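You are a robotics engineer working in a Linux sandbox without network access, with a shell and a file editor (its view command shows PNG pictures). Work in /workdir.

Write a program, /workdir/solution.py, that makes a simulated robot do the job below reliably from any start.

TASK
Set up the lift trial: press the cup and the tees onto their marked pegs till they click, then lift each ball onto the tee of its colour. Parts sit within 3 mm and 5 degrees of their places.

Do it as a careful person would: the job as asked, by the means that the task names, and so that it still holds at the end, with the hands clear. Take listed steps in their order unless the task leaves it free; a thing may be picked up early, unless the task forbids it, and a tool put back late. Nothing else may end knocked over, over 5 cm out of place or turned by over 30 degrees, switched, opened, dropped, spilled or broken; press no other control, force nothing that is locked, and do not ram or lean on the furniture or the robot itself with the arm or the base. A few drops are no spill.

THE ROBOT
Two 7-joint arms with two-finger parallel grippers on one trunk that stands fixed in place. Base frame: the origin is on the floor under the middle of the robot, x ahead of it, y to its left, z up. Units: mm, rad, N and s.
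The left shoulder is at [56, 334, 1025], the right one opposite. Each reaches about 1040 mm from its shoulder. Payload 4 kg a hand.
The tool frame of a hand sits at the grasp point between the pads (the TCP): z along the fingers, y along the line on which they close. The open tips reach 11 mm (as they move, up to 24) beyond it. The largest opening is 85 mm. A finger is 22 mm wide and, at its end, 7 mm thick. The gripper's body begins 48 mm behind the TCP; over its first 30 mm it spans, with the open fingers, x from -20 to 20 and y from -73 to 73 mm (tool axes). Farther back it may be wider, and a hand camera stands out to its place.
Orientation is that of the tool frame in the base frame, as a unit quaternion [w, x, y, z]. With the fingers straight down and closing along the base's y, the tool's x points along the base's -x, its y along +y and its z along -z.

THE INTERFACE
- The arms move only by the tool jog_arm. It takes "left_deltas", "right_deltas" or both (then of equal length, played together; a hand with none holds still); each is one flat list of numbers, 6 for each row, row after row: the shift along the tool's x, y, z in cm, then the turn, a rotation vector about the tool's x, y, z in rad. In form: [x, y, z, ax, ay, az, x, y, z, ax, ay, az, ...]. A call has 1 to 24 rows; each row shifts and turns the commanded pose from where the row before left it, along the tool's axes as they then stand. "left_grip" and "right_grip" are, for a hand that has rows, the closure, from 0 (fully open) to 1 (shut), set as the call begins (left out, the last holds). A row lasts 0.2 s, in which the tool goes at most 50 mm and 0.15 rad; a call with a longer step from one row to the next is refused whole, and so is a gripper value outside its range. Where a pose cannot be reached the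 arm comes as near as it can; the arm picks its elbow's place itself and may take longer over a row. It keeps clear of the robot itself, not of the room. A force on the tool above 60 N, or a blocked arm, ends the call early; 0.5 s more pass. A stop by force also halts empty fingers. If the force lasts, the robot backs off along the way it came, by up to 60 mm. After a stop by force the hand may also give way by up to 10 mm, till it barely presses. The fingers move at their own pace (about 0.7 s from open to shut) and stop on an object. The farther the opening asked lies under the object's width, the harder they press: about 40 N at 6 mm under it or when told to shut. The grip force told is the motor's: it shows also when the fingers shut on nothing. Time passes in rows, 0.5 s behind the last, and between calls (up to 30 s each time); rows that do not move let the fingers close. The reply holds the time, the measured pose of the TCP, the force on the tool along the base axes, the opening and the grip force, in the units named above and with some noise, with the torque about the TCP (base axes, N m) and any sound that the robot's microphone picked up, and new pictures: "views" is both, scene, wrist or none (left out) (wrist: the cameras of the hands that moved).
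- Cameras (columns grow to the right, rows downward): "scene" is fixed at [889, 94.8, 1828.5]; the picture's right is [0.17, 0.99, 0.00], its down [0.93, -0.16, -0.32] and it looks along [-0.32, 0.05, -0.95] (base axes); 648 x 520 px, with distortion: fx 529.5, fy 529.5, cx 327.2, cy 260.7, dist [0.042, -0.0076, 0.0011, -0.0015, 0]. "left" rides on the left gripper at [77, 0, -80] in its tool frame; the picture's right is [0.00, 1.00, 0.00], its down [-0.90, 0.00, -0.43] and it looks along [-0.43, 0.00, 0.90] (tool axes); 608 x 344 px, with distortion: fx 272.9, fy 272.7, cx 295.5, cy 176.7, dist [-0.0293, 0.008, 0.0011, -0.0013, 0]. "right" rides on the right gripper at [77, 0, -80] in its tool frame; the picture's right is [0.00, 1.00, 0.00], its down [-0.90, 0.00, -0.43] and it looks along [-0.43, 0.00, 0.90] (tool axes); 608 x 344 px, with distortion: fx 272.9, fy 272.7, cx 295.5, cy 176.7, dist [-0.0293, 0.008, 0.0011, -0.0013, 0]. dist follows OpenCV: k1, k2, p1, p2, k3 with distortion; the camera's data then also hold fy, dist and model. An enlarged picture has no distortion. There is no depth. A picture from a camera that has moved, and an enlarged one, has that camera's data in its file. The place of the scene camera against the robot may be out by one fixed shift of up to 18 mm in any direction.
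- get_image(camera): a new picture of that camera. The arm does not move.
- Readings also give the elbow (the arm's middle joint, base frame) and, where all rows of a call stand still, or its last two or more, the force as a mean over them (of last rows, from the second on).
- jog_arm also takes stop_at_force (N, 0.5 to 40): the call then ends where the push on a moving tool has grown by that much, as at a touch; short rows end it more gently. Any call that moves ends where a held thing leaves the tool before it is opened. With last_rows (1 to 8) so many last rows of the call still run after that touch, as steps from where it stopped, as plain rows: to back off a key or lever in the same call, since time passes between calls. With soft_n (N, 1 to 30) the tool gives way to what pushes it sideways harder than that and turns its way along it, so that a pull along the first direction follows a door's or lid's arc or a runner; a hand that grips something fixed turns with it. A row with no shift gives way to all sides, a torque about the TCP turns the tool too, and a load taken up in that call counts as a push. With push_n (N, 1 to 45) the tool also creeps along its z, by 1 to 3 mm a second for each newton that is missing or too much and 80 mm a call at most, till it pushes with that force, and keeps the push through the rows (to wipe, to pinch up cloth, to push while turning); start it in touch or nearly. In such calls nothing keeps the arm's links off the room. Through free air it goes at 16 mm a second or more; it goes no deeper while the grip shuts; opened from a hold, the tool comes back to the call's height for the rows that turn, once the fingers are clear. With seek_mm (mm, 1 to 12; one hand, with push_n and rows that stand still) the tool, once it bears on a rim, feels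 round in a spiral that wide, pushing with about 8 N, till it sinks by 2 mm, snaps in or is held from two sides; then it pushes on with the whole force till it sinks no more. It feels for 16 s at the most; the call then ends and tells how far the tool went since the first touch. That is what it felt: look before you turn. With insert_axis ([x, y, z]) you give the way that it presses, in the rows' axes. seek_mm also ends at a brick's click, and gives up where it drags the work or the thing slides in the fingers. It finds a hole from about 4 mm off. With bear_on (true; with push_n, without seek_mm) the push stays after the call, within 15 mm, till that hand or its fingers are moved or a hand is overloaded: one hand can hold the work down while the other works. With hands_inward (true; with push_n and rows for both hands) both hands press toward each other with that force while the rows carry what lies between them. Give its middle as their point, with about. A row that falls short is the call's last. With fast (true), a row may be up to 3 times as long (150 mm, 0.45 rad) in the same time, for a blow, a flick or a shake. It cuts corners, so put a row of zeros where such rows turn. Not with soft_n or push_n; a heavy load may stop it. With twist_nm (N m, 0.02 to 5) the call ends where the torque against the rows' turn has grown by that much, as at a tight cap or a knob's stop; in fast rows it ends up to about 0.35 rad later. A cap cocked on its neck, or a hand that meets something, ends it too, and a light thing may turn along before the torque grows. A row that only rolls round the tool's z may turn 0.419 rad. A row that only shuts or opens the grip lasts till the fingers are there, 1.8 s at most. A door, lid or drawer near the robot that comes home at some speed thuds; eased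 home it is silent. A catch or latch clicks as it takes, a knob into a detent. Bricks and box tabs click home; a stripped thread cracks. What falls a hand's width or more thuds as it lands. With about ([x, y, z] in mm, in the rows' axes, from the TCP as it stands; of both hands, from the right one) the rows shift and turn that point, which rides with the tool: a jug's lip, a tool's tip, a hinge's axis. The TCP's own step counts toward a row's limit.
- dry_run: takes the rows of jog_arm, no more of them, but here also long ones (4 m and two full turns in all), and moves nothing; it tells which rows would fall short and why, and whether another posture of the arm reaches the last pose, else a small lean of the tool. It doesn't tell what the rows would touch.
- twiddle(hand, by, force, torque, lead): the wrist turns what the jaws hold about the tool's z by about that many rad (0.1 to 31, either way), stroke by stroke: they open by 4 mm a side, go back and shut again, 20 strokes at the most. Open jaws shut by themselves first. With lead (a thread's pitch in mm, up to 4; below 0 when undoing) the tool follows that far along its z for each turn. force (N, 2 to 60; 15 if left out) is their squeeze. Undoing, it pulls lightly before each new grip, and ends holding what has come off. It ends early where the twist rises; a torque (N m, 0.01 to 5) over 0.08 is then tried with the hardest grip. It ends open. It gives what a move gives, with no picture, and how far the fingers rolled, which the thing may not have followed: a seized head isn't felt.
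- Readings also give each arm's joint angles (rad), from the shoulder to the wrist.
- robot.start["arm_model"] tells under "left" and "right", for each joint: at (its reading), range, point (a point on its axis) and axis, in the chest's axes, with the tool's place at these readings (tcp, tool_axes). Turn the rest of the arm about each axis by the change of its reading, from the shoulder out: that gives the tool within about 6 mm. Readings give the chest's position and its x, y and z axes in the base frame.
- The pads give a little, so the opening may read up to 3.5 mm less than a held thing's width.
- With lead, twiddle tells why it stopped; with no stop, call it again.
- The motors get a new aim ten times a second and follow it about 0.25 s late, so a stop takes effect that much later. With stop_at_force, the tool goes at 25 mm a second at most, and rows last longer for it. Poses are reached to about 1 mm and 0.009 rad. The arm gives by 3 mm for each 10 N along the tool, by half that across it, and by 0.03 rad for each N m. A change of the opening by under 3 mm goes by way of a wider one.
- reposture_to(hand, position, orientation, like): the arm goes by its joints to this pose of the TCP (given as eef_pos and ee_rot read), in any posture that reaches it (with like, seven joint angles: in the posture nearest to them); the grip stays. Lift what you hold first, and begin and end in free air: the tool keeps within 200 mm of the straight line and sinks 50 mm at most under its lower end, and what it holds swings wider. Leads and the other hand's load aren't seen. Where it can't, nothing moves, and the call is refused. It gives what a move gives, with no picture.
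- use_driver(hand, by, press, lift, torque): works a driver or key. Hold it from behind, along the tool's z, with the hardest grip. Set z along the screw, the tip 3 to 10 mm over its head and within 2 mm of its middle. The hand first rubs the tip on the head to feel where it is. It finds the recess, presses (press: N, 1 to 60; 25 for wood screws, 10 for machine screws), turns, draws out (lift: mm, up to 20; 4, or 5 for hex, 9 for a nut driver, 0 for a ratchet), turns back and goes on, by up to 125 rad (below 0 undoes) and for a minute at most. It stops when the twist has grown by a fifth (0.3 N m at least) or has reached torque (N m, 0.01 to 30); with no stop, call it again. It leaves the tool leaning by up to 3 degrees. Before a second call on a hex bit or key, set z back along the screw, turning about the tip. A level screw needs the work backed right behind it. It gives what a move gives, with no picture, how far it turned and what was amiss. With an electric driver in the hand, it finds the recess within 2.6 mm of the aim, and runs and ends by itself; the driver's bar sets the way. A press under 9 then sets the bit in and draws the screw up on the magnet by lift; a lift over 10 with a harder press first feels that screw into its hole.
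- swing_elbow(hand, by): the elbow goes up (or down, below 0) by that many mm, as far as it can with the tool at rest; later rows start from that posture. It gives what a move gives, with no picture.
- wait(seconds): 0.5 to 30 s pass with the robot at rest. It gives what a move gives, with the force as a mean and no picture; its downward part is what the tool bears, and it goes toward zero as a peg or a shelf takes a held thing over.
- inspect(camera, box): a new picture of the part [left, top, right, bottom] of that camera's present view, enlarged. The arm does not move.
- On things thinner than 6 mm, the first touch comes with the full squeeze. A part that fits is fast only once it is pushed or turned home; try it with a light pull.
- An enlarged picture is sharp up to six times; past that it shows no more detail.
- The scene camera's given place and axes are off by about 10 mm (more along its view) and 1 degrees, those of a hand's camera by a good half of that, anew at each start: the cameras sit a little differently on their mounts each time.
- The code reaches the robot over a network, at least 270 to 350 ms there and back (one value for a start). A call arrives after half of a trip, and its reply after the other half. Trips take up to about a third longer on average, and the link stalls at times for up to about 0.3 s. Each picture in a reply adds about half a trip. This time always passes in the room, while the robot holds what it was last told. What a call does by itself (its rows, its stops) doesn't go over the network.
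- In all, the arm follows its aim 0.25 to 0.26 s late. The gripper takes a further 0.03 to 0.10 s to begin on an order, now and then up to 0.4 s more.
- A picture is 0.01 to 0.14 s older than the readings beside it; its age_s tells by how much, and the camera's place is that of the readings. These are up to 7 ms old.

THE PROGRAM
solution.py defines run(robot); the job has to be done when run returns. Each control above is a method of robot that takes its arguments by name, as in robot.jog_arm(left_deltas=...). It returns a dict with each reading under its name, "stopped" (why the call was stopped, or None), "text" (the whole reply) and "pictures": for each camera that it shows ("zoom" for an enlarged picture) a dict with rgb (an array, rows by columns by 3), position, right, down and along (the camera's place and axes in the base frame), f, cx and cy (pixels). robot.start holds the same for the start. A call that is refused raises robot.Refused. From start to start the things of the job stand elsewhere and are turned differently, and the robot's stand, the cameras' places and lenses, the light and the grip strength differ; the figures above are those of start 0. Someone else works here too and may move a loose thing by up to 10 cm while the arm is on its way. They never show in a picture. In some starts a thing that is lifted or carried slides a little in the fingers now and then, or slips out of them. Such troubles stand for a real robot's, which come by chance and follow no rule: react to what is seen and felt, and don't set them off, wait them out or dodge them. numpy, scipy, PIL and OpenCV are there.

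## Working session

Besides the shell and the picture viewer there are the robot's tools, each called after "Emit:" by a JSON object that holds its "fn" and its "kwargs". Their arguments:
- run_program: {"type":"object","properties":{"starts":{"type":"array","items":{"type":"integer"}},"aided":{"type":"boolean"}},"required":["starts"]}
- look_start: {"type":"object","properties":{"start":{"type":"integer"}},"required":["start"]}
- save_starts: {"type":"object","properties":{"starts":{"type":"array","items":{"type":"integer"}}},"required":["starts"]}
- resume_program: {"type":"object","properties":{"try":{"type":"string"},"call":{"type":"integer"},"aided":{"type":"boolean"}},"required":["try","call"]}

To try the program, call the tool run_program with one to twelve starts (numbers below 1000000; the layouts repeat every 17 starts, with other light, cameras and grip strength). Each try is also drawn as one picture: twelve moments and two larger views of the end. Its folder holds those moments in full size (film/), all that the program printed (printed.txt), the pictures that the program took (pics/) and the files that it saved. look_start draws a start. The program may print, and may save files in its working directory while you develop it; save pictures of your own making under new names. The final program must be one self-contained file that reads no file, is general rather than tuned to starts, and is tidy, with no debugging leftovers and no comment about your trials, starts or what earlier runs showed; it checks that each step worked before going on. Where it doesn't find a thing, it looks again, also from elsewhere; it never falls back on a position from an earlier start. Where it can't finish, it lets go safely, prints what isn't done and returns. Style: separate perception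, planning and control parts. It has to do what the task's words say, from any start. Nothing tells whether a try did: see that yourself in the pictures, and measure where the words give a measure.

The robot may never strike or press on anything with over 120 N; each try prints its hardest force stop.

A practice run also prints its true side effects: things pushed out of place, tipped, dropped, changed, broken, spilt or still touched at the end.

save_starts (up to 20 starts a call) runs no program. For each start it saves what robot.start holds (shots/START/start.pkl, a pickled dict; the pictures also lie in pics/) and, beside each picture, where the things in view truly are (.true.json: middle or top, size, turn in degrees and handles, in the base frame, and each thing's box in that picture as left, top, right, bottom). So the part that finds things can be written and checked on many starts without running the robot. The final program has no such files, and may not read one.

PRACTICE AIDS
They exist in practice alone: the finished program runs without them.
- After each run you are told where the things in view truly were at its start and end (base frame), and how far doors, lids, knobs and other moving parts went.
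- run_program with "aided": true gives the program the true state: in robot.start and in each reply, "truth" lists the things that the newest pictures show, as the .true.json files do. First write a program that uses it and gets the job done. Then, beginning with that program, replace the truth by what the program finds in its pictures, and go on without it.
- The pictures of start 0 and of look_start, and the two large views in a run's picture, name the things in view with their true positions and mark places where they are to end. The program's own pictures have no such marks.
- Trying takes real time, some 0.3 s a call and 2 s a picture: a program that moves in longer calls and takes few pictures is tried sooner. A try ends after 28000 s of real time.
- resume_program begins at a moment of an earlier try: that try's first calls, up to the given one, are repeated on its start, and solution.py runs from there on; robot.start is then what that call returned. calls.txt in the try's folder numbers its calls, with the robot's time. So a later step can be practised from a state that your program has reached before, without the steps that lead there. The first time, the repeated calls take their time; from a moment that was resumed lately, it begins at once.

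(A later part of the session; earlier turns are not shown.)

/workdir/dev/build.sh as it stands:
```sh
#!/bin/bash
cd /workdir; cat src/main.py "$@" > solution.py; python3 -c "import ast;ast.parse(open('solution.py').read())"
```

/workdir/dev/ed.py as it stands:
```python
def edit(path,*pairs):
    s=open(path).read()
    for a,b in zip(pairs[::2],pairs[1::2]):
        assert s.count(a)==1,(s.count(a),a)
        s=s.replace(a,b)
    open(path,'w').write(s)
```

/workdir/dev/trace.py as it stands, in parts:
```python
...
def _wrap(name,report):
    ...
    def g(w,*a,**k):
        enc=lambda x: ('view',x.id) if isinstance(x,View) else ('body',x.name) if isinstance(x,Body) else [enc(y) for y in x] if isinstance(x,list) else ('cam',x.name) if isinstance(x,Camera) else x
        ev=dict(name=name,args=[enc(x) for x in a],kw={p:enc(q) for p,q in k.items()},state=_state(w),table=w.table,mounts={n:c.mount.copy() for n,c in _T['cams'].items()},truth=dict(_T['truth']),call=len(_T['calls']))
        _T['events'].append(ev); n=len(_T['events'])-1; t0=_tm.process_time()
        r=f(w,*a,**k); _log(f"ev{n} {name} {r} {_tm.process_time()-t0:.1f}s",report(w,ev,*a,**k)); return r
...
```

Emit:
{"fn": "run_program", "kwargs": {"starts": [1,2,6,106], "aided": true}}

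```text
start 1: the program crashed; ended at 421 s after 236 calls; force stops 0; side effects: none; picture: runs/011_start1/film.png
truly, at the start (base frame, mm): trial board middle [737.0, -14.0, 741.0], turned -92.0 degrees; practice ball middle [682.0, 303.0, 764.0], turned -168.0 degrees; practice ball middle [632.0, 261.0, 764.0], turned -168.0 degrees; practice ball middle [670.0, 362.0, 764.0], turned -168.0 degrees; practice ball middle [619.0, 320.0, 764.0], turned -168.0 degrees; practice ball middle [695.0, 244.0, 764.0], turned -168.0 degrees; red tee middle [652.0, -38.0, 748.0], turned -96.0 degrees; yellow tee middle [641.0, 99.0, 760.0], turned -77.0 degrees; green tee middle [645.0, -141.0, 773.0], turned -88.0 degrees; blue tee middle [757.0, -262.0, 785.0], turned -87.0 degrees; purple tee middle [695.0, -254.0, 798.0], turned -93.0 degrees; catch cup middle [598.0, -216.0, 763.0], turned -100.0 degrees; ball rest middle [654.0, 297.0, 738.0], turned -78.0 degrees
truly, at the end (base frame, mm): trial board middle [737.0, -14.0, 741.0], turned -92.0 degrees; practice ball middle [745.0, 136.0, 793.0], turned -161.0 degrees; practice ball middle [743.0, 78.0, 818.0], turned -152.0 degrees; practice ball middle [742.0, 20.0, 843.0], turned 134.0 degrees; practice ball middle [740.0, -38.0, 868.0], turned 145.0 degrees; practice ball middle [738.0, -96.0, 893.0], turned 158.0 degrees; red tee middle [745.0, 136.0, 759.0], turned -78.0 degrees; yellow tee middle [743.0, 78.0, 771.0], turned -83.0 degrees; green tee middle [742.0, 20.0, 784.0], turned -78.0 degrees; blue tee middle [740.0, -38.0, 796.0], turned -58.0 degrees; purple tee middle [738.0, -96.0, 809.0], turned -80.0 degrees; catch cup middle [736.0, -164.0, 774.0], turned -128.0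 degrees; ball rest middle [654.0, 297.0, 738.0], turned -78.0 degrees
truly, parts that move: space bar slides from 0 (shut) to 1 (open) mm: -0 at the start, -0 to -0 on the way, -0 at the end
[236] The lift trial is set up.
Traceback (most recent call last):
  File "solution.py", line 1460, in run
    open('trace.txt','w').write('\n'.join(_out)+'\n'); _pk.dump(_T,open('trace.pkl','wb'))
                                                       ~~~~~~~~^^^^^^^^^^^^^^^^^^^^^^^^^^^
_pickle.PicklingError: Can't pickle <class '<run_path>.Group'>: import of module '<run_path>' failed

start 2: the program crashed; ended at 430 s after 252 calls; force stops 0; side effects: none; picture: runs/011_start2/film.png
truly, at the start (base frame, mm): trial board middle [733.0, 8.0, 741.0], turned -91.0 degrees; practice ball middle [652.0, 317.0, 764.0], turned 179.0 degrees; practice ball middle [594.0, 289.0, 764.0], turned 179.0 degrees; practice ball middle [654.0, 377.0, 764.0], turned 179.0 degrees; practice ball middle [595.0, 349.0, 764.0], turned 179.0 degrees; practice ball middle [651.0, 257.0, 764.0], turned 179.0 degrees; red tee middle [637.0, -55.0, 748.0], turned -108.0 degrees; yellow tee middle [578.0, 65.0, 760.0], turned -73.0 degrees; green tee middle [570.0, -17.0, 773.0], turned -76.0 degrees; blue tee middle [758.0, -248.0, 785.0], turned -122.0 degrees; purple tee middle [739.0, -355.0, 798.0], turned -106.0 degrees; catch cup middle [590.0, -206.0, 763.0], turned -72.0 degrees; ball rest middle [623.0, 318.0, 738.0], turned -91.0 degrees
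truly, at the end (base frame, mm): trial board middle [733.0, 8.0, 741.0], turned -91.0 degrees; practice ball middle [740.0, 158.0, 793.0], turned -164.0 degrees; practice ball middle [739.0, 100.0, 818.0], turned -155.0 degrees; practice ball middle [738.0, 42.0, 843.0], turned 130.0 degrees; practice ball middle [737.0, -16.0, 868.0], turned 128.0 degrees; practice ball middle [736.0, -74.0, 893.0], turned 144.0 degrees; red tee middle [740.0, 158.0, 759.0], turned 168.0 degrees; yellow tee middle [739.0, 100.0, 771.0], turned -89.0 degrees; green tee middle [738.0, 42.0, 784.0], turned -79.0 degrees; blue tee middle [737.0, -16.0, 796.0], turned -104.0 degrees; purple tee middle [736.0, -74.0, 809.0], turned -83.0 degrees; catch cup middle [735.0, -142.0, 774.0], turned -70.0 degrees; ball rest middle [623.0, 317.0, 738.0], turned -92.0 degrees
truly, parts that move: space bar slides from 0 (shut) to 1 (open) mm: -0 at the start, -0 to -0 on the way, -0 at the end
[45] Setback: the red tee has moved.
[252] The lift trial is set up.
Traceback (most recent call last):
  File "solution.py", line 1460, in run
    open('trace.txt','w').write('\n'.join(_out)+'\n'); _pk.dump(_T,open('trace.pkl','wb'))
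                                                       ~~~~~~~~^^^^^^^^^^^^^^^^^^^^^^^^^^^
_pickle.PicklingError: Can't pickle <class '<run_path>.Group'>: import of module '<run_path>' failed

start 6: the program crashed; ended at 441 s after 258 calls; force stops 0; side effects: none; picture: runs/011_start6/film.png
truly, at the start (base frame, mm): trial board middle [745.0, 0.0, 741.0], turned -90.0 degrees; practice ball middle [744.0, 318.0, 764.0], turned -158.0 degrees; practice ball middle [701.0, 269.0, 764.0], turned -158.0 degrees; practice ball middle [721.0, 374.0, 764.0], turned -158.0 degrees; practice ball middle [679.0, 325.0, 764.0], turned -158.0 degrees; practice ball middle [766.0, 263.0, 764.0], turned -158.0 degrees; red tee middle [624.0, 65.0, 748.0], turned -125.0 degrees; yellow tee middle [661.0, 135.0, 760.0], turned -56.0 degrees; green tee middle [642.0, -129.0, 773.0], turned -86.0 degrees; blue tee middle [732.0, -230.0, 785.0], turned -88.0 degrees; purple tee middle [712.0, -314.0, 798.0], turned -83.0 degrees; catch cup middle [635.0, -217.0, 763.0], turned -95.0 degrees; ball rest middle [717.0, 308.0, 738.0], turned -68.0 degrees
truly, at the end (base frame, mm): trial board middle [745.0, 0.0, 741.0], turned -90.0 degrees; practice ball middle [749.0, 150.0, 793.0], turned -164.0 degrees; practice ball middle [749.0, 92.0, 818.0], turned -162.0 degrees; practice ball middle [749.0, 34.0, 843.0], turned 134.0 degrees; practice ball middle [749.0, -24.0, 868.0], turned 158.0 degrees; practice ball middle [749.0, -82.0, 893.0], turned 166.0 degrees; red tee middle [749.0, 150.0, 759.0], turned -126.0 degrees; yellow tee middle [749.0, 92.0, 771.0], turned -63.0 degrees; green tee middle [749.0, 34.0, 784.0], turned -77.0 degrees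; blue tee middle [749.0, -24.0, 796.0], turned -53.0 degrees; purple tee middle [749.0, -82.0, 809.0], turned -65.0 degrees; catch cup middle [749.0, -150.0, 774.0], turned -142.0 degrees; ball rest middle [717.0, 307.0, 738.0], turned -69.0 degrees
truly, parts that move: space bar slides from 0 (shut) to 1 (open) mm: -0 at the start, -0 to -0 on the way, -0 at the end
[48] Setback: the red tee is not seen where it was.
[258] The lift trial is set up.
Traceback (most recent call last):
  File "solution.py", line 1460, in run
    open('trace.txt','w').write('\n'.join(_out)+'\n'); _pk.dump(_T,open('trace.pkl','wb'))
                                                       ~~~~~~~~^^^^^^^^^^^^^^^^^^^^^^^^^^^
_pickle.PicklingError: Can't pickle <class '<run_path>.Group'>: import of module '<run_path>' failed

start 106: the program crashed; ended at 502 s after 275 calls; force stops 0; side effects: none; picture: runs/011_start106/film.png
truly, at the start (base frame, mm): trial board middle [728.0, 1.0, 741.0], turned -91.0 degrees; practice ball middle [751.0, 363.0, 764.0], turned -162.0 degrees; practice ball middle [706.0, 316.0, 764.0], turned -162.0 degrees; practice ball middle [733.0, 420.0, 764.0], turned -162.0 degrees; practice ball middle [687.0, 373.0, 764.0], turned -162.0 degrees; practice ball middle [770.0, 306.0, 764.0], turned -162.0 degrees; red tee middle [645.0, -19.0, 748.0], turned -87.0 degrees; yellow tee middle [636.0, 70.0, 760.0], turned -90.0 degrees; green tee middle [581.0, 1.0, 773.0], turned -114.0 degrees; blue tee middle [626.0, -136.0, 785.0], turned -78.0 degrees; purple tee middle [691.0, -309.0, 798.0], turned -78.0 degrees; catch cup middle [601.0, -210.0, 763.0], turned -78.0 degrees; ball rest middle [724.0, 354.0, 738.0], turned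 -72.0 degrees
truly, at the end (base frame, mm): trial board middle [727.0, 1.0, 741.0], turned -92.0 degrees; practice ball middle [735.0, 151.0, 793.0], turned -167.0 degrees; practice ball middle [734.0, 93.0, 818.0], turned -160.0 degrees; practice ball middle [732.0, 35.0, 843.0], turned 126.0 degrees; practice ball middle [730.0, -23.0, 868.0], turned 146.0 degrees; practice ball middle [729.0, -81.0, 893.0], turned 159.0 degrees; red tee middle [735.0, 151.0, 759.0], turned -170.0 degrees; yellow tee middle [734.0, 93.0, 771.0], turned -92.0 degrees; green tee middle [732.0, 35.0, 784.0], turned -118.0 degrees; blue tee middle [730.0, -23.0, 796.0], turned -73.0 degrees; purple tee middle [729.0, -81.0, 809.0], turned -60.0 degrees; catch cup middle [727.0, -149.0, 774.0], turned -65.0 degrees; ball rest middle [724.0, 353.0, 738.0], turned -72.0 degrees
truly, parts that move: space bar slides from 0 (shut) to 1 (open) mm: -0 at the start, -0 to -0 on the way, -0 at the end; laptop power button slides from 0 (shut) to 1 (open) mm: -0 at the start, -0 to -0 on the way, -0 at the end
[275] The lift trial is set up.
Traceback (most recent call last):
  File "solution.py", line 1460, in run
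    open('trace.txt','w').write('\n'.join(_out)+'\n'); _pk.dump(_T,open('trace.pkl','wb'))
                                                       ~~~~~~~~^^^^^^^^^^^^^^^^^^^^^^^^^^^
_pickle.PicklingError: Can't pickle <class '<run_path>.Group'>: import of module '<run_path>' failed
```

```bash
cd /workdir && python3 - <<'EOF'
import sys; sys.path.insert(0,'dev')
from ed import edit
edit('dev/trace.py',"if isinstance(x,Camera) else x\n","if isinstance(x,Camera) else None if isinstance(x,Group) else x\n")
EOF
for s in 1 2 6 106; do echo "== $s"; grep -E "calibrate|PRINT|cpu|dry_run" runs/011_start$s/trace.txt | cut -c1-330; done; sed -n 1,80p runs/011_start6/trace.txt | cut -c1-250
```

```text
== 1
[ 22 t= 48.8] ev0 calibrate True 26.3s board:[3.7, -0.9, -0.2] axis [-0.03, -1.0, 0.0] true tilt 0 table 729.5 match 0.97 1.00 scene [3.0, -12.4, 2.5][-0.0029, 0.0184, -0.016] left [-4.0, -1.2, -4.3][-0.0096, 0.0011, -0.0015] right [2.2, -1.7, -13.0][-0.0078, -0.0056, 0.0105]
[236 t=420.3] PRINT The lift trial is set up.
[236 t=420.3] cpu 63.319225333
== 2
[ 22 t= 47.9] ev0 calibrate True 24.4s board:[4.4, 0.6, 0.6] axis [-0.02, -1.0, 0.0] true tilt 0 table 730.3 match 0.95 1.00 scene [-17.6, -7.1, -0.5][0.005, -0.0198, 0.0011] left [5.8, 0.1, -6.9][-0.0019, 0.0009, 0.0055] right [7.5, -0.3, 8.7][-0.0064, -0.0009, -0.0021]
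[ 45 t=106.9] PRINT Setback: the red tee has moved.
[145 t=261.9] dry_run left hand would fall short: row 8, 9, 10, 11 (row 8: joint 7 at its end (1 is at the shoulder); short by 20.0 mm and 0.105 rad; another posture of the arm reach
[252 t=429.9] PRINT The lift trial is set up.
[252 t=429.9] cpu 63.707668648
== 6
[ 22 t= 49.9] ev0 calibrate True 25.6s board:[3.8, -0.2, 0.2] axis [-0.0, -1.0, 0.0] true tilt 0 table 729.9 match 0.96 1.00 scene [-5.6, 11.2, 3.1][0.0008, -0.0009, 0.0117] left [-0.3, 1.4, -0.0][-0.006, -0.0082, 0.0009] right [-0.6, 0.2, 6.9][0.0053, 0.001, -0.0055]
[ 48 t=118.6] PRINT Setback: the red tee is not seen where it was.
[258 t=440.5] PRINT The lift trial is set up.
[258 t=440.5] cpu 68.269263209
== 106
[ 22 t= 49.2] ev0 calibrate True 48.1s board:[4.0, 0.3, 0.6] axis [-0.02, -1.0, 0.0] true tilt 0 table 730.3 match 0.95 0.98 scene [-14.7, 12.7, -23.5][-0.0169, 0.0006, 0.0149] left [-1.7, -1.5, 1.8][-0.0032, 0.0045, -0.0003] right [1.9, 4.5, 0.1][0.0004, 0.0054, 0.0011]
[275 t=501.6] PRINT The lift trial is set up.
[275 t=501.6] cpu 88.478844235
[  1 t=  5.5] jog right 24 {'right_grip': 0.0} [500.3, -429.9, 1024.9] gap 85.4 F [-0.5, 0.0, 0.1]
[  2 t= 11.2] jog left 24 {'left_grip': 0.0} [500.2, 429.6, 1025.0] gap 85.2 F [0.0, 0.4, 0.2]
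[  4 t= 15.8] jog left 12 {'left_grip': 0.0} [663.4, 47.7, 957.3] gap 85.2 F [-0.1, 0.7, -0.9]
[  6 t= 18.6] jog left 8 {'left_grip': 0.0} [754.6, -53.8, 957.9] gap 85.2 F [-0.4, 0.1, -0.2]
[  8 t= 22.9] jog left 7 {'left_grip': 0.0} [566.6, 91.0, 957.4] gap 85.2 F [0.0, -0.5, -0.3]
[ 10 t= 26.9] jog left 7 {'left_grip': 0.0} [799.5, 37.7, 959.0] gap 85.2 F [0.2, 0.4, 0.3]
[ 12 t= 31.0] jog left 13 {'left_grip': 0.0} [500.6, 431.2, 1023.8] gap 85.2 F [0.9, 0.3, 0.9]
[ 13 t= 34.3] jog right 12 {'right_grip': 0.0} [664.0, -28.5, 955.9] gap 85.4 F [0.0, 0.2, 0.8]
[ 15 t= 37.2] jog right 8 {'right_grip': 0.0} [791.3, -20.1, 958.1] gap 85.4 F [-0.7, -0.1, 0.7]
[ 17 t= 40.7] jog right 7 {'right_grip': 0.0} [562.0, -79.5, 958.0] gap 85.4 F [0.0, -0.1, 0.5]
[ 19 t= 45.5] jog right 7 {'right_grip': 0.0} [748.0, 67.9, 958.7] gap 85.4 F [-0.2, 0.4, -0.6]
[ 21 t= 49.9] jog right 15 {'right_grip': 0.0} [502.9, -430.4, 1022.2] gap 85.4 F [-0.1, 0.8, -0.8]
[ 22 t= 49.9] ev1 fit_board None 1.1s moved [-2.6, 1.7, 0.0]
[ 22 t= 49.9] ev2 fit_board None 0.4s moved [0.7, 2.8, 0.1]
[ 22 t= 49.9] ev3 fit_board None 0.5s moved [-1.4, -0.6, -0.3]
[ 22 t= 49.9] ev4 fit_board None 0.8s moved [0.6, 0.3, 0.1]
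[ 22 t= 49.9] ev5 fit_board None 1.0s moved [0.0, -0.0, -0.0]
[ 22 t= 49.9] ev6 update None 17.6s red ball:[1.2, 1.6, -0.7] yellow ball:[0.3, -0.1, 0.9] green ball:[2.0, 1.7, -0.9] blue ball:[0.1, 0.1, 0.2] purple ball:[0.9, 0.1, 0.0] cup:[-0.4, 0.5, -0.8] red tee:[-0.2, 0.3, -0.8] yellow tee:[0.2, -0.3, -0.4] 
[ 22 t= 49.9] ev7 fit_board None 3.1s moved [0.0, -0.0, 0.0]
[ 22 t= 49.9] ev0 calibrate True 25.6s board:[3.8, -0.2, 0.2] axis [-0.0, -1.0, 0.0] true tilt 0 table 729.9 match 0.96 1.00 scene [-5.6, 11.2, 3.1][0.0008, -0.0009, 0.0117] left [-0.3, 1.4, -0.0][-0.006, -0.0082, 0.0009] right [-0.6, 0.2, 6.9][0.005
[ 22 t= 49.9] ===== cup
[ 24 t= 81.5] jog right 11 {'right_grip': 0.19} [630.3, -218.2, 837.4] gap 69.2 F [-0.8, -0.1, -0.3]
[ 26 t= 81.5] ev8 update None 0.2s  | board 0.96 | 0.91 0.97 0.91 0.92 0.95 0.81 0.96 0.92 0.91 0.95 0.96
[ 26 t= 81.5] ev9 refine True 0.1s cup:[-1.1, -0.6, -0.4] match 0.99 moved [-0.6, -0.8, 0.7]
[ 27 t= 85.6] jog right 2 {'stop_at_force': 8} [631.2, -218.2, 787.0] gap 69.2 F [-0.3, -0.6, -0.3]
[ 28 t= 85.6] ev10 update None 0.1s  | board 0.82 | None None None None None 0.97 None None 0.84 0.91 0.88
[ 28 t= 85.6] ev11 refine True 0.1s cup:[-1.2, -0.9, -0.6] match 0.99 moved [-0.1, -0.3, -0.2]
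[ 29 t= 88.1] jog right 1 {'right_grip': 1.0} [631.3, -218.4, 787.5] gap 55.6 F [0.3, -1.0, -0.6]
[ 31 t= 92.4] jog right 14 {} [683.3, -103.4, 872.4] gap 55.6 F [0.3, 0.3, -0.1]
[ 33 t= 92.4] ev12 refine_held True 0.1s cup:[-1.1, -1.4, -0.1] match 0.95 moved [0.4, 1.6, 0.8] axis [-0.008, 0.0, 1.0]
[ 33 t= 92.4] ev13 update None 0.2s  | board 0.94 | 0.92 0.96 0.91 0.92 0.95 0.95 0.97 0.94 None 0.91 0.94
[ 33 t= 92.4] ev14 fit_board None 0.1s moved [-1.0, -0.5, 0.0]
[ 34 t= 95.4] jog right 4 {} [746.4, -147.4, 871.7] gap 55.6 F [-0.5, 0.6, -1.4]
[ 35 t= 98.5] jog right 3 {'stop_at_force': 8} [745.5, -148.7, 814.2] gap 55.6 F [0.1, 0.0, -0.1]
[ 36 t= 99.7] jog right 2 {} [746.7, -147.8, 815.4] gap 55.6 F [0.4, 0.8, -0.9]
[ 37 t=100.9] jog right 2 {} [746.8, -147.8, 814.4] gap 55.6 F [-0.8, -0.4, 0.0]
[ 38 t=104.2] jog right 4 {'push_n': 25, 'seek_mm': 4} [746.1, -148.5, 798.3] gap 55.6 F [-0.1, -0.1, -0.6] the right tool went since the first touch: [-0.5, 0.1, -1.1] heard: snap stopped in row 4 (right hand): it sank and bears again, or is held fr
[ 39 t=105.3] jog right 1 {'right_grip': 0.19} [746.1, -148.4, 798.3] gap 69.6 F [0.4, -0.1, 0.0]
[ 40 t=106.7] jog right 2 {} [746.9, -149.1, 847.8] gap 69.6 F [-0.2, 0.0, 0.7]
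[ 40 t=106.7] ===== red tee
[ 42 t=109.8] jog right 3 {} [746.9, -149.9, 958.6] gap 69.6 F [0.9, 0.9, 0.2]
[ 43 t=113.5] jog right 14 {'right_grip': 0.52} [619.3, 64.0, 819.1] gap 40.8 F [0.3, 0.2, -1.6]
[ 45 t=113.5] ev15 update None 0.1s  | board 0.97 | 0.91 0.95 0.91 0.92 0.96 None 0.95 0.93 0.98 0.96 0.99
[ 45 t=113.5] ev16 refine True 0.0s red tee:[-0.6, -0.1, -0.6] match 1.00 moved [-0.4, -0.5, 0.2]
[ 46 t=115.8] jog right 2 {} [618.9, 62.4, 820.5] gap 40.8 F [0.0, -0.2, 0.5]
[ 47 t=118.6] jog right 2 {'stop_at_force': 8} [619.0, 61.1, 769.8] gap 40.8 F [-0.4, -0.2, -0.2]
[ 48 t=118.6] ev17 update None 0.1s red tee:? | board 0.97 | None None None None None None ? 0.90 None None None
[ 48 t=118.6] PRINT Setback: the red tee is not seen where it was.
[ 49 t=120.3] jog right 2 {} [619.1, 62.1, 821.4] gap 40.8 F [-0.1, 0.4, 0.0]
[ 50 t=122.6] ===== red tee
[ 51 t=124.3] jog right 4 {} [618.1, 61.5, 958.3] gap 40.8 F [0.5, 0.0, -0.5]
[ 52 t=127.9] jog right 14 {'right_grip': 0.0} [501.8, -431.1, 1023.4] gap 85.1 F [0.3, -0.2, 0.6]
[ 53 t=127.9] ev18 update None 0.1s  | board 0.94 | 0.91 0.96 0.92 0.92 0.96 None ? 0.91 0.99 0.96 0.99
[ 54 t=131.9] jog right 12 {'right_grip': 0.0} [540.5, -12.7, 956.0] gap 85.1 F [-0.4, -0.6, -0.5]
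[ 56 t=135.1] jog right 8 {'right_grip': 0.0} [526.0, -84.5, 958.3] gap 85.1 F [-0.4, 0.8, -0.9]
[ 58 t=135.1] ev19 update None 0.5s red tee:[-0.2, -0.8, -0.7] | board 0.97 | 0.84 0.83 0.92 0.91 0.96 0.72 0.96 0.90 0.93 0.96 0.97
[ 60 t=141.0] jog right 9 {'right_grip': 0.52} [570.1, -13.2, 820.5] gap 41.3 F [-0.5, 0.4, 1.4]
[ 62 t=141.0] ev20 update None 0.2s  | board 0.96 | 0.91 0.96 0.91 0.92 0.96 None 0.98 0.92 0.86 0.96 0.99
[ 62 t=141.0] ev21 refine True 0.0s red tee:[-0.1, -0.9, -0.6] match 0.99 moved [0.1, -0.1, 0.1]
[ 63 t=144.9] jog right 2 {'stop_at_force': 8} [568.3, -13.2, 770.2] gap 41.3 F [-0.3, -0.2, 0.1]
[ 64 t=144.9] ev22 update None 0.1s  | board 1.00 | None None None None None None 0.97 None 0.73 None None
[ 64 t=144.9] ev23 refine True 0.0s red tee:[-0.2, -0.7, -0.9] match 0.99 moved [-0.1, 0.2, -0.3]
[ 65 t=146.9] jog right 1 {'right_grip': 1.0} [568.4, -13.2, 771.0] gap 27.6 F [0.0, 0.5, 1.0]
[ 67 t=151.2] jog right 15 {} [705.5, 119.8, 809.3] gap 27.6 F [0.9, 0.3, -1.1]
[ 69 t=151.2] ev24 refine_held True 0.1s red tee:[0.1, -1.2, -0.6] axis [-0.0, 0.01, 1.0] true tilt 1 match 0.99 moved [0.1, 0.7, -0.0] axis [-0.002, 0.009, 1.0]
[ 69 t=151.2] ev25 update None 0.1s  | board 0.95 | 0.64 0.72 0.92 0.86 0.85 None 0.99 None 0.99 0.97 0.99
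[ 69 t=151.2] ev26 fit_board None 0.1s moved [0.6, -0.2, 0.0]
[ 70 t=154.1] jog right 3 {} [741.9, 144.7, 808.9] gap 27.6 F [0.4, -0.6, -0.5]
[ 71 t=155.3] jog right 1 {'stop_at_force': 8} [743.3, 147.0, 797.2] gap 27.6 F [0.5, 0.4, 0.2]
[ 72 t=156.5] jog right 2 {} [743.2, 146.1, 797.8] gap 27.6 F [-0.4, 0.1, -0.5]
[ 73 t=160.2] jog right 4 {'push_n': 25, 'seek_mm': 4} [742.8, 145.3, 781.5] gap 27.6 F [0.5, -1.3, 0.2] the right tool went since the first touch: [-0.4, -0.5, -1.1] heard: snap stopped in row 4 (right hand): it sank and bears again, or is held from
[ 74 t=161.3] jog right 1 {'right_grip': 0.52} [742.7, 145.2, 781.5] gap 41.7 F [-0.3, -0.2, -0.8]
[ 75 t=162.5] jog right 2 {} [742.4, 145.2, 831.2] gap 41.7 F [0.0, -0.2, 0.2]
[ 75 t=162.5] ===== yellow tee
[ 77 t=165.6] jog right 3 {} [742.6, 144.1, 958.3] gap 41.3 F [0.7, 0.1, -1.1]
[ 78 t=167.8] jog right 7 {'right_grip': 0.52} [660.4, 134.2, 840.3] gap 41.4 F [0.0, 0.7, 0.6]
[ 80 t=167.8] ev27 update None 0.3s  | board 0.98 | 0.73 0.77 0.91 0.74 0.86 None 0.96 0.90 0.99 0.97 0.99
[ 80 t=167.8] ev28 refine True 0.0s yellow tee:[-0.4, -0.8, -0.3] match 0.99 moved [-0.6, -0.5, 0.3]
[ 81 t=170.4] jog right 2 {} [657.5, 132.4, 841.2] gap 41.4 F [-0.4, 0.2, 0.3]
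[ 82 t=173.2] jog right 2 {'stop_at_force': 8} [658.3, 132.5, 790.2] gap 41.3 F [0.5, -0.6, -0.1]
```

View /workdir/runs/011_start6/film.png

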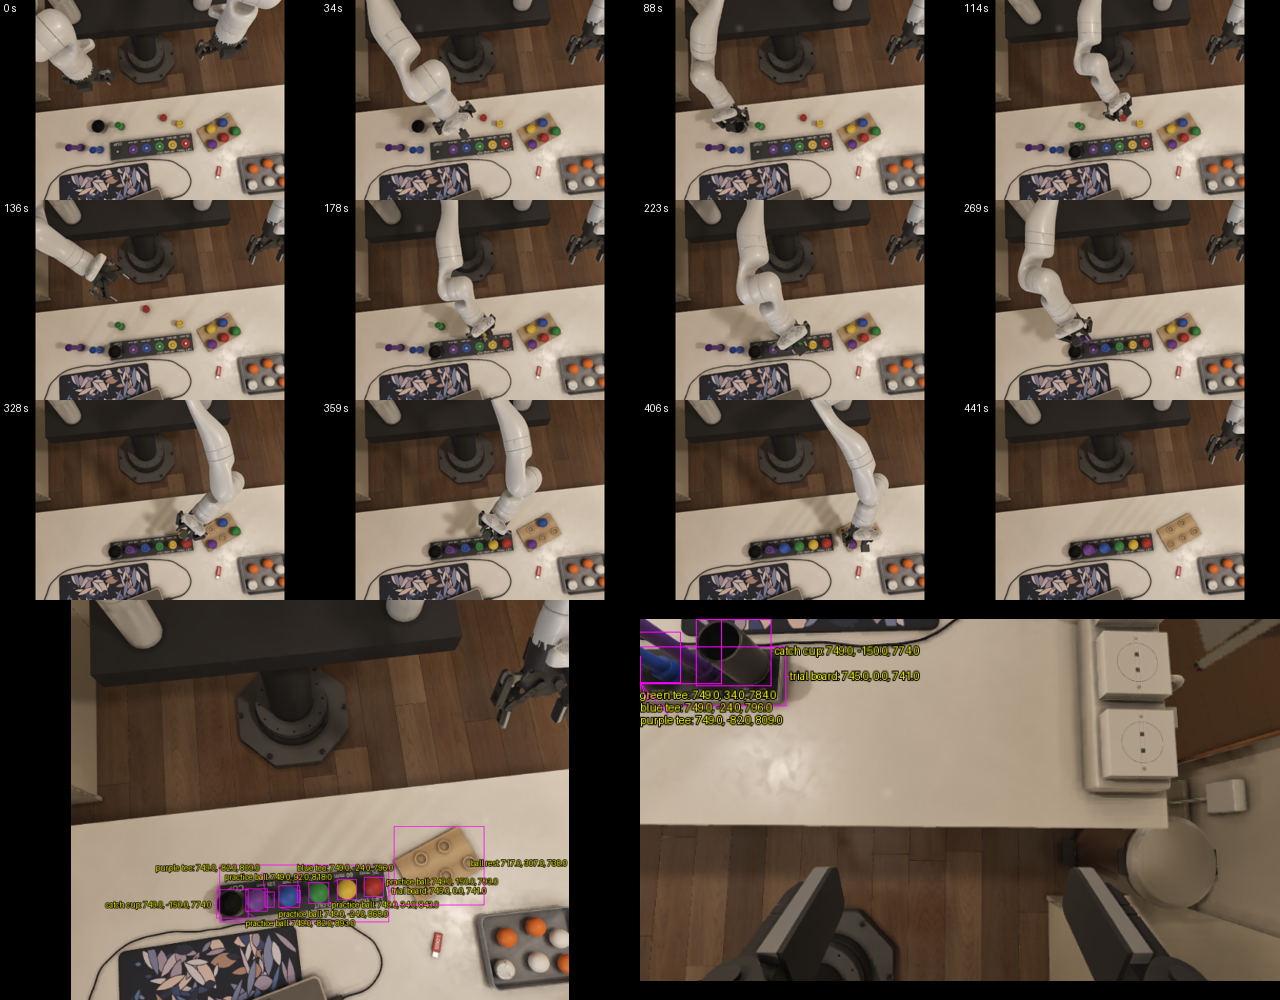

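```bash
cd /workdir && dev/build.sh dev/trace.py
```

```text
(no output)
```

Emit:
{"fn": "run_program", "kwargs": {"starts": [3,4,5,7,8,9,10,11], "aided": true}}

```text
start 3: the program ran to its end; ended at 435 s after 261 calls; force stops 0; side effects: none; picture: runs/012_start3/film.png
truly, at the start (base frame, mm): trial board middle [747.0, 4.0, 741.0], turned -89.0 degrees; practice ball middle [679.0, 347.0, 764.0], turned -156.0 degrees; practice ball middle [638.0, 296.0, 764.0], turned -156.0 degrees; practice ball middle [654.0, 402.0, 764.0], turned -156.0 degrees; practice ball middle [613.0, 351.0, 764.0], turned -156.0 degrees; practice ball middle [703.0, 293.0, 764.0], turned -156.0 degrees; red tee middle [651.0, 23.0, 748.0], turned -70.0 degrees; yellow tee middle [593.0, 58.0, 760.0], turned -109.0 degrees; green tee middle [662.0, -56.0, 773.0], turned -105.0 degrees; blue tee middle [659.0, -142.0, 785.0], turned -84.0 degrees; purple tee middle [703.0, -292.0, 798.0], turned -107.0 degrees; catch cup middle [622.0, -266.0, 763.0], turned -69.0 degrees; ball rest middle [652.0, 335.0, 738.0], turned -66.0 degrees
truly, at the end (base frame, mm): trial board middle [747.0, 4.0, 741.0], turned -89.0 degrees; practice ball middle [748.0, 154.0, 793.0], turned -161.0 degrees; practice ball middle [749.0, 96.0, 818.0], turned -151.0 degrees; practice ball middle [750.0, 38.0, 843.0], turned 134.0 degrees; practice ball middle [751.0, -20.0, 868.0], turned 155.0 degrees; practice ball middle [752.0, -78.0, 893.0], turned 177.0 degrees; red tee middle [748.0, 154.0, 759.0], turned -26.0 degrees; yellow tee middle [749.0, 96.0, 771.0], turned -113.0 degrees; green tee middle [750.0, 38.0, 784.0], turned -71.0 degrees; blue tee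 middle [751.0, -20.0, 796.0], turned -77.0 degrees; purple tee middle [752.0, -78.0, 809.0], turned -91.0 degrees; catch cup middle [753.0, -146.0, 774.0], turned -41.0 degrees; ball rest middle [652.0, 336.0, 738.0], turned -66.0 degrees
truly, parts that move: space bar slides from 0 (shut) to 1 (open) mm: -0 at the start, -0 to -0 on the way, -0 at the end
[261] The lift trial is set up.

start 4: the program ran to its end; ended at 70 s after 27 calls; force stops 0; side effects: none; picture: runs/012_start4/film.png
truly, at the start (base frame, mm): trial board middle [728.0, 1.0, 741.0], turned -91.0 degrees; practice ball middle [751.0, 363.0, 764.0], turned -162.0 degrees; practice ball middle [706.0, 316.0, 764.0], turned -162.0 degrees; practice ball middle [733.0, 420.0, 764.0], turned -162.0 degrees; practice ball middle [687.0, 373.0, 764.0], turned -162.0 degrees; practice ball middle [770.0, 306.0, 764.0], turned -162.0 degrees; red tee middle [645.0, -19.0, 748.0], turned -87.0 degrees; yellow tee middle [636.0, 70.0, 760.0], turned -90.0 degrees; green tee middle [581.0, 1.0, 773.0], turned -114.0 degrees; blue tee middle [626.0, -136.0, 785.0], turned -78.0 degrees; purple tee middle [691.0, -309.0, 798.0], turned -78.0 degrees; catch cup middle [601.0, -210.0, 763.0], turned -78.0 degrees; ball rest middle [724.0, 354.0, 738.0], turned -72.0 degrees; usb stick middle [886.0, 275.0, 734.0], turned -110.0 degrees; table tennis ball middle [885.0, 420.0, 754.0], turned 179.0 degrees; table tennis ball middle [870.0, 485.0, 754.0], turned -15.0 degrees
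truly, at the end (base frame, mm): trial board middle [728.0, 1.0, 741.0], turned -91.0 degrees; practice ball middle [751.0, 363.0, 764.0], turned -162.0 degrees; practice ball middle [706.0, 316.0, 764.0], turned -162.0 degrees; practice ball middle [733.0, 420.0, 764.0], turned -162.0 degrees; practice ball middle [687.0, 373.0, 764.0], turned -162.0 degrees; practice ball middle [770.0, 306.0, 764.0], turned -162.0 degrees; red tee middle [645.0, -19.0, 748.0], turned -87.0 degrees; yellow tee middle [636.0, 70.0, 760.0], turned -90.0 degrees; green tee middle [581.0, 1.0, 773.0], turned -114.0 degrees; blue tee middle [626.0, -136.0, 785.0], turned -78.0 degrees; purple tee middle [691.0, -309.0, 798.0], turned -78.0 degrees; catch cup middle [601.0, -210.0, 763.0], turned -78.0 degrees; ball rest middle [724.0, 354.0, 738.0], turned -72.0 degrees
truly, parts that move: space bar slides from 0 (shut) to 1 (open) mm: -0 at the start, -0 to -0 on the way, -0 at the end
[25] Setback: the left hand fell short.
[27] Not in place: red ball, yellow ball, green ball, blue ball, purple ball, cup, red tee, yellow tee, green tee, blue tee, purple tee.

start 5: the program ran to its end; ended at 444 s after 248 calls; force stops 0; side effects: none; picture: runs/012_start5/film.png
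truly, at the start (base frame, mm): trial board middle [740.0, 15.0, 741.0], turned -91.0 degrees; practice ball middle [754.0, 363.0, 764.0], turned -155.0 degrees; practice ball middle [714.0, 311.0, 764.0], turned -155.0 degrees; practice ball middle [729.0, 417.0, 764.0], turned -155.0 degrees; practice ball middle [689.0, 366.0, 764.0], turned -155.0 degrees; practice ball middle [779.0, 308.0, 764.0], turned -155.0 degrees; red tee middle [616.0, -13.0, 748.0], turned -82.0 degrees; yellow tee middle [660.0, 62.0, 760.0], turned -73.0 degrees; green tee middle [653.0, -145.0, 773.0], turned -115.0 degrees; blue tee middle [713.0, -266.0, 785.0], turned -106.0 degrees; purple tee middle [705.0, -342.0, 798.0], turned -104.0 degrees; catch cup middle [644.0, -244.0, 763.0], turned -104.0 degrees; ball rest middle [728.0, 350.0, 738.0], turned -65.0 degrees
truly, at the end (base frame, mm): trial board middle [740.0, 15.0, 741.0], turned -91.0 degrees; practice ball middle [748.0, 165.0, 793.0], turned -162.0 degrees; practice ball middle [746.0, 107.0, 818.0], turned -152.0 degrees; practice ball middle [745.0, 49.0, 843.0], turned 134.0 degrees; practice ball middle [744.0, -9.0, 868.0], turned 154.0 degrees; practice ball middle [743.0, -67.0, 893.0], turned 166.0 degrees; red tee middle [748.0, 165.0, 759.0], turned -76.0 degrees; yellow tee middle [746.0, 107.0, 771.0], turned -72.0 degrees; green tee middle [745.0, 49.0, 784.0], turned -104.0 degrees; blue tee middle [744.0, -9.0, 796.0], turned -57.0 degrees; purple tee middle [743.0, -67.0, 809.0], turned -82.0 degrees; catch cup middle [741.0, -135.0, 774.0], turned -97.0 degrees; ball rest middle [727.0, 350.0, 738.0], turned -65.0 degrees
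truly, parts that move: space bar slides from 0 (shut) to 1 (open) mm: -0 at the start, -0 to -0 on the way, -0 at the end
[248] The lift trial is set up.

start 7: the program ran to its end; ended at 70 s after 27 calls; force stops 0; side effects: none; picture: runs/012_start7/film.png
truly, at the start (base frame, mm): trial board middle [736.0, -13.0, 741.0], turned -94.0 degrees; practice ball middle [689.0, 309.0, 764.0], turned -176.0 degrees; practice ball middle [633.0, 274.0, 764.0], turned -176.0 degrees; practice ball middle [684.0, 368.0, 764.0], turned -176.0 degrees; practice ball middle [629.0, 334.0, 764.0], turned -176.0 degrees; practice ball middle [694.0, 249.0, 764.0], turned -176.0 degrees; red tee middle [645.0, -46.0, 748.0], turned -89.0 degrees; yellow tee middle [594.0, 25.0, 760.0], turned -96.0 degrees; green tee middle [627.0, -97.0, 773.0], turned -89.0 degrees; blue tee middle [672.0, -235.0, 785.0], turned -82.0 degrees; purple tee middle [659.0, -322.0, 798.0], turned -84.0 degrees; catch cup middle [598.0, -188.0, 763.0], turned -118.0 degrees; ball rest middle [660.0, 306.0, 738.0], turned -86.0 degrees
truly, at the end (base frame, mm): trial board middle [736.0, -13.0, 741.0], turned -94.0 degrees; practice ball middle [689.0, 309.0, 764.0], turned -176.0 degrees; practice ball middle [633.0, 274.0, 764.0], turned -176.0 degrees; practice ball middle [684.0, 368.0, 764.0], turned -176.0 degrees; practice ball middle [629.0, 334.0, 764.0], turned -176.0 degrees; practice ball middle [694.0, 249.0, 764.0], turned -176.0 degrees; red tee middle [645.0, -46.0, 748.0], turned -89.0 degrees; yellow tee middle [594.0, 25.0, 760.0], turned -96.0 degrees; green tee middle [627.0, -97.0, 773.0], turned -89.0 degrees; blue tee middle [672.0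, -235.0, 785.0], turned -82.0 degrees; purple tee middle [659.0, -322.0, 798.0], turned -84.0 degrees; catch cup middle [598.0, -188.0, 763.0], turned -118.0 degrees; ball rest middle [660.0, 306.0, 738.0], turned -86.0 degrees
truly, parts that move: space bar slides from 0 (shut) to 1 (open) mm: -0 at the start, -0 to -0 on the way, -0 at the end
[25] Setback: the left hand fell short.
[27] Not in place: red ball, yellow ball, green ball, blue ball, purple ball, cup, red tee, yellow tee, green tee, blue tee, purple tee.

start 8: the program ran to its end; ended at 429 s after 247 calls; force stops 0; side effects: none; picture: runs/012_start8/film.png
truly, at the start (base frame, mm): trial board middle [735.0, 14.0, 741.0], turned -92.0 degrees; practice ball middle [683.0, 305.0, 764.0], turned 148.0 degrees; practice ball middle [618.0, 310.0, 764.0], turned 148.0 degrees; practice ball middle [715.0, 355.0, 764.0], turned 148.0 degrees; practice ball middle [650.0, 361.0, 764.0], turned 148.0 degrees; practice ball middle [651.0, 254.0, 764.0], turned 148.0 degrees; red tee middle [646.0, 35.0, 748.0], turned -77.0 degrees; yellow tee middle [607.0, 96.0, 760.0], turned -115.0 degrees; green tee middle [640.0, -108.0, 773.0], turned -105.0 degrees; blue tee middle [715.0, -224.0, 785.0], turned -76.0 degrees; purple tee middle [741.0, -319.0, 798.0], turned -117.0 degrees; catch cup middle [613.0, -176.0, 763.0], turned -86.0 degrees; ball rest middle [659.0, 320.0, 738.0], turned -122.0 degrees
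truly, at the end (base frame, mm): trial board middle [735.0, 14.0, 741.0], turned -92.0 degrees; practice ball middle [745.0, 164.0, 793.0], turned 66.0 degrees; practice ball middle [743.0, 106.0, 818.0], turned -168.0 degrees; practice ball middle [740.0, 48.0, 843.0], turned 93.0 degrees; practice ball middle [738.0, -10.0, 868.0], turned 98.0 degrees; practice ball middle [736.0, -68.0, 893.0], turned 115.0 degrees; red tee middle [745.0, 164.0, 759.0], turned -93.0 degrees; yellow tee middle [743.0, 106.0, 771.0], turned -120.0 degrees; green tee middle [740.0, 48.0, 784.0], turned -97.0 degrees; blue tee middle [738.0, -10.0, 796.0], turned -61.0 degrees; purple tee middle [736.0, -68.0, 809.0], turned -97.0 degrees; catch cup middle [733.0, -136.0, 774.0], turned -126.0 degrees; ball rest middle [658.0, 320.0, 738.0], turned -122.0 degrees
truly, parts that move: space bar slides from 0 (shut) to 1 (open) mm: -0 at the start, -0 to -0 on the way, -0 at the end
[247] The lift trial is set up.

start 9: the program ran to its end; ended at 446 s after 254 calls; force stops 0; side effects: none; picture: runs/012_start9/film.png
truly, at the start (base frame, mm): trial board middle [740.0, -6.0, 741.0], turned -90.0 degrees; practice ball middle [712.0, 298.0, 764.0], turned -165.0 degrees; practice ball middle [664.0, 254.0, 764.0], turned -165.0 degrees; practice ball middle [697.0, 356.0, 764.0], turned -165.0 degrees; practice ball middle [649.0, 312.0, 764.0], turned -165.0 degrees; practice ball middle [728.0, 240.0, 764.0], turned -165.0 degrees; red tee middle [646.0, 8.0, 748.0], turned -84.0 degrees; yellow tee middle [649.0, 87.0, 760.0], turned -111.0 degrees; green tee middle [643.0, -90.0, 773.0], turned -84.0 degrees; blue tee middle [750.0, -255.0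, 785.0], turned -100.0 degrees; purple tee middle [629.0, -187.0, 798.0], turned -108.0 degrees; catch cup middle [622.0, -262.0, 763.0], turned -67.0 degrees; ball rest middle [684.0, 290.0, 738.0], turned -75.0 degrees
truly, at the end (base frame, mm): trial board middle [740.0, -6.0, 741.0], turned -90.0 degrees; practice ball middle [743.0, 144.0, 793.0], turned -168.0 degrees; practice ball middle [743.0, 86.0, 818.0], turned -158.0 degrees; practice ball middle [744.0, 28.0, 843.0], turned 125.0 degrees; practice ball middle [744.0, -30.0, 868.0], turned 149.0 degrees; practice ball middle [744.0, -88.0, 893.0], turned 161.0 degrees; red tee middle [743.0, 144.0, 759.0], turned -49.0 degrees; yellow tee middle [743.0, 86.0, 771.0], turned -115.0 degrees; green tee middle [744.0, 28.0, 784.0], turned -49.0 degrees; blue tee middle [744.0, -30.0, 796.0], turned -83.0 degrees; purple tee middle [744.0, -88.0, 809.0], turned -104.0 degrees; catch cup middle [745.0, -156.0, 774.0], turned -110.0 degrees; ball rest middle [684.0, 291.0, 738.0], turned -75.0 degrees
truly, parts that move: space bar slides from 0 (shut) to 1 (open) mm: -0 at the start, -0 to -0 on the way, -0 at the end; laptop power button slides from 0 (shut) to 1 (open) mm: -0 at the start, -0 to -0 on the way, -0 at the end
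[254] The lift trial is set up.

start 10: the program ran to its end; ended at 500 s after 282 calls; force stops 0; side effects: none; picture: runs/012_start10/film.png
truly, at the start (base frame, mm): trial board middle [731.0, 8.0, 741.0], turned -91.0 degrees; practice ball middle [711.0, 321.0, 764.0], turned 149.0 degrees; practice ball middle [645.0, 326.0, 764.0], turned 149.0 degrees; practice ball middle [742.0, 372.0, 764.0], turned 149.0 degrees; practice ball middle [677.0, 377.0, 764.0], turned 149.0 degrees; practice ball middle [679.0, 270.0, 764.0], turned 149.0 degrees; red tee middle [622.0, 23.0, 748.0], turned -94.0 degrees; yellow tee middle [645.0, 87.0, 760.0], turned -68.0 degrees; green tee middle [590.0, -57.0, 773.0], turned -99.0 degrees; blue tee middle [632.0, -170.0, 785.0], turned -111.0 degrees; purple tee middle [746.0, -305.0, 798.0], turned -76.0 degrees; catch cup middle [632.0, -253.0, 763.0], turned -82.0 degrees; ball rest middle [686.0, 336.0, 738.0], turned -121.0 degrees
truly, at the end (base frame, mm): trial board middle [731.0, 8.0, 741.0], turned -91.0 degrees; practice ball middle [737.0, 158.0, 793.0], turned 75.0 degrees; practice ball middle [736.0, 100.0, 818.0], turned -159.0 degrees; practice ball middle [735.0, 42.0, 843.0], turned 101.0 degrees; practice ball middle [734.0, -16.0, 868.0], turned 92.0 degrees; practice ball middle [734.0, -74.0, 893.0], turned 113.0 degrees; red tee middle [737.0, 158.0, 759.0], turned -23.0 degrees; yellow tee middle [736.0, 100.0, 771.0], turned -64.0 degrees; green tee middle [735.0, 42.0, 784.0], turned -86.0 degrees; blue tee middle [734.0, -16.0, 796.0], turned -96.0 degrees; purple tee middle [734.0, -74.0, 809.0], turned -56.0 degrees; catch cup middle [733.0, -142.0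, 774.0], turned -115.0 degrees; ball rest middle [686.0, 335.0, 738.0], turned -122.0 degrees
truly, parts that move: space bar slides from 0 (shut) to 1 (open) mm: -0 at the start, -0 to -0 on the way, -0 at the end
[282] The lift trial is set up.

start 11: the program ran to its end; ended at 67 s after 27 calls; force stops 0; side effects: none; picture: runs/012_start11/film.png
truly, at the start (base frame, mm): trial board middle [731.0, -1.0, 741.0], turned -91.0 degrees; practice ball middle [697.0, 326.0, 764.0], turned 145.0 degrees; practice ball middle [632.0, 334.0, 764.0], turned 145.0 degrees; practice ball middle [731.0, 375.0, 764.0], turned 145.0 degrees; practice ball middle [666.0, 383.0, 764.0], turned 145.0 degrees; practice ball middle [663.0, 276.0, 764.0], turned 145.0 degrees; red tee middle [628.0, 65.0, 748.0], turned -116.0 degrees; yellow tee middle [643.0, 146.0, 760.0], turned -67.0 degrees; green tee middle [653.0, -87.0, 773.0], turned -96.0 degrees; blue tee middle [753.0, -277.0, 785.0], turned -88.0 degrees; purple tee middle [685.0, -344.0, 798.0], turned -94.0 degrees; catch cup middle [621.0, -234.0, 763.0], turned -89.0 degrees
truly, at the end (base frame, mm): trial board middle [731.0, -1.0, 741.0], turned -91.0 degrees; practice ball middle [697.0, 326.0, 764.0], turned 145.0 degrees; practice ball middle [632.0, 334.0, 764.0], turned 145.0 degrees; practice ball middle [731.0, 375.0, 764.0], turned 145.0 degrees; practice ball middle [666.0, 383.0, 764.0], turned 145.0 degrees; practice ball middle [663.0, 276.0, 764.0], turned 145.0 degrees; red tee middle [628.0, 65.0, 748.0], turned -116.0 degrees; yellow tee middle [643.0, 146.0, 760.0], turned -67.0 degrees; green tee middle [653.0, -87.0, 773.0], turned -96.0 degrees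; blue tee middle [753.0, -277.0, 785.0], turned -88.0 degrees; purple tee middle [685.0, -344.0, 798.0], turned -94.0 degrees; catch cup middle [621.0, -234.0, 763.0], turned -89.0 degrees; ball rest middle [673.0, 342.0, 738.0], turned -125.0 degrees
truly, parts that move: space bar slides from 0 (shut) to 1 (open) mm: -0 at the start, -0 to -0 on the way, -0 at the end
[25] Setback: the left hand fell short.
[27] Not in place: red ball, yellow ball, green ball, blue ball, purple ball, cup, red tee, yellow tee, green tee, blue tee, purple tee.
```

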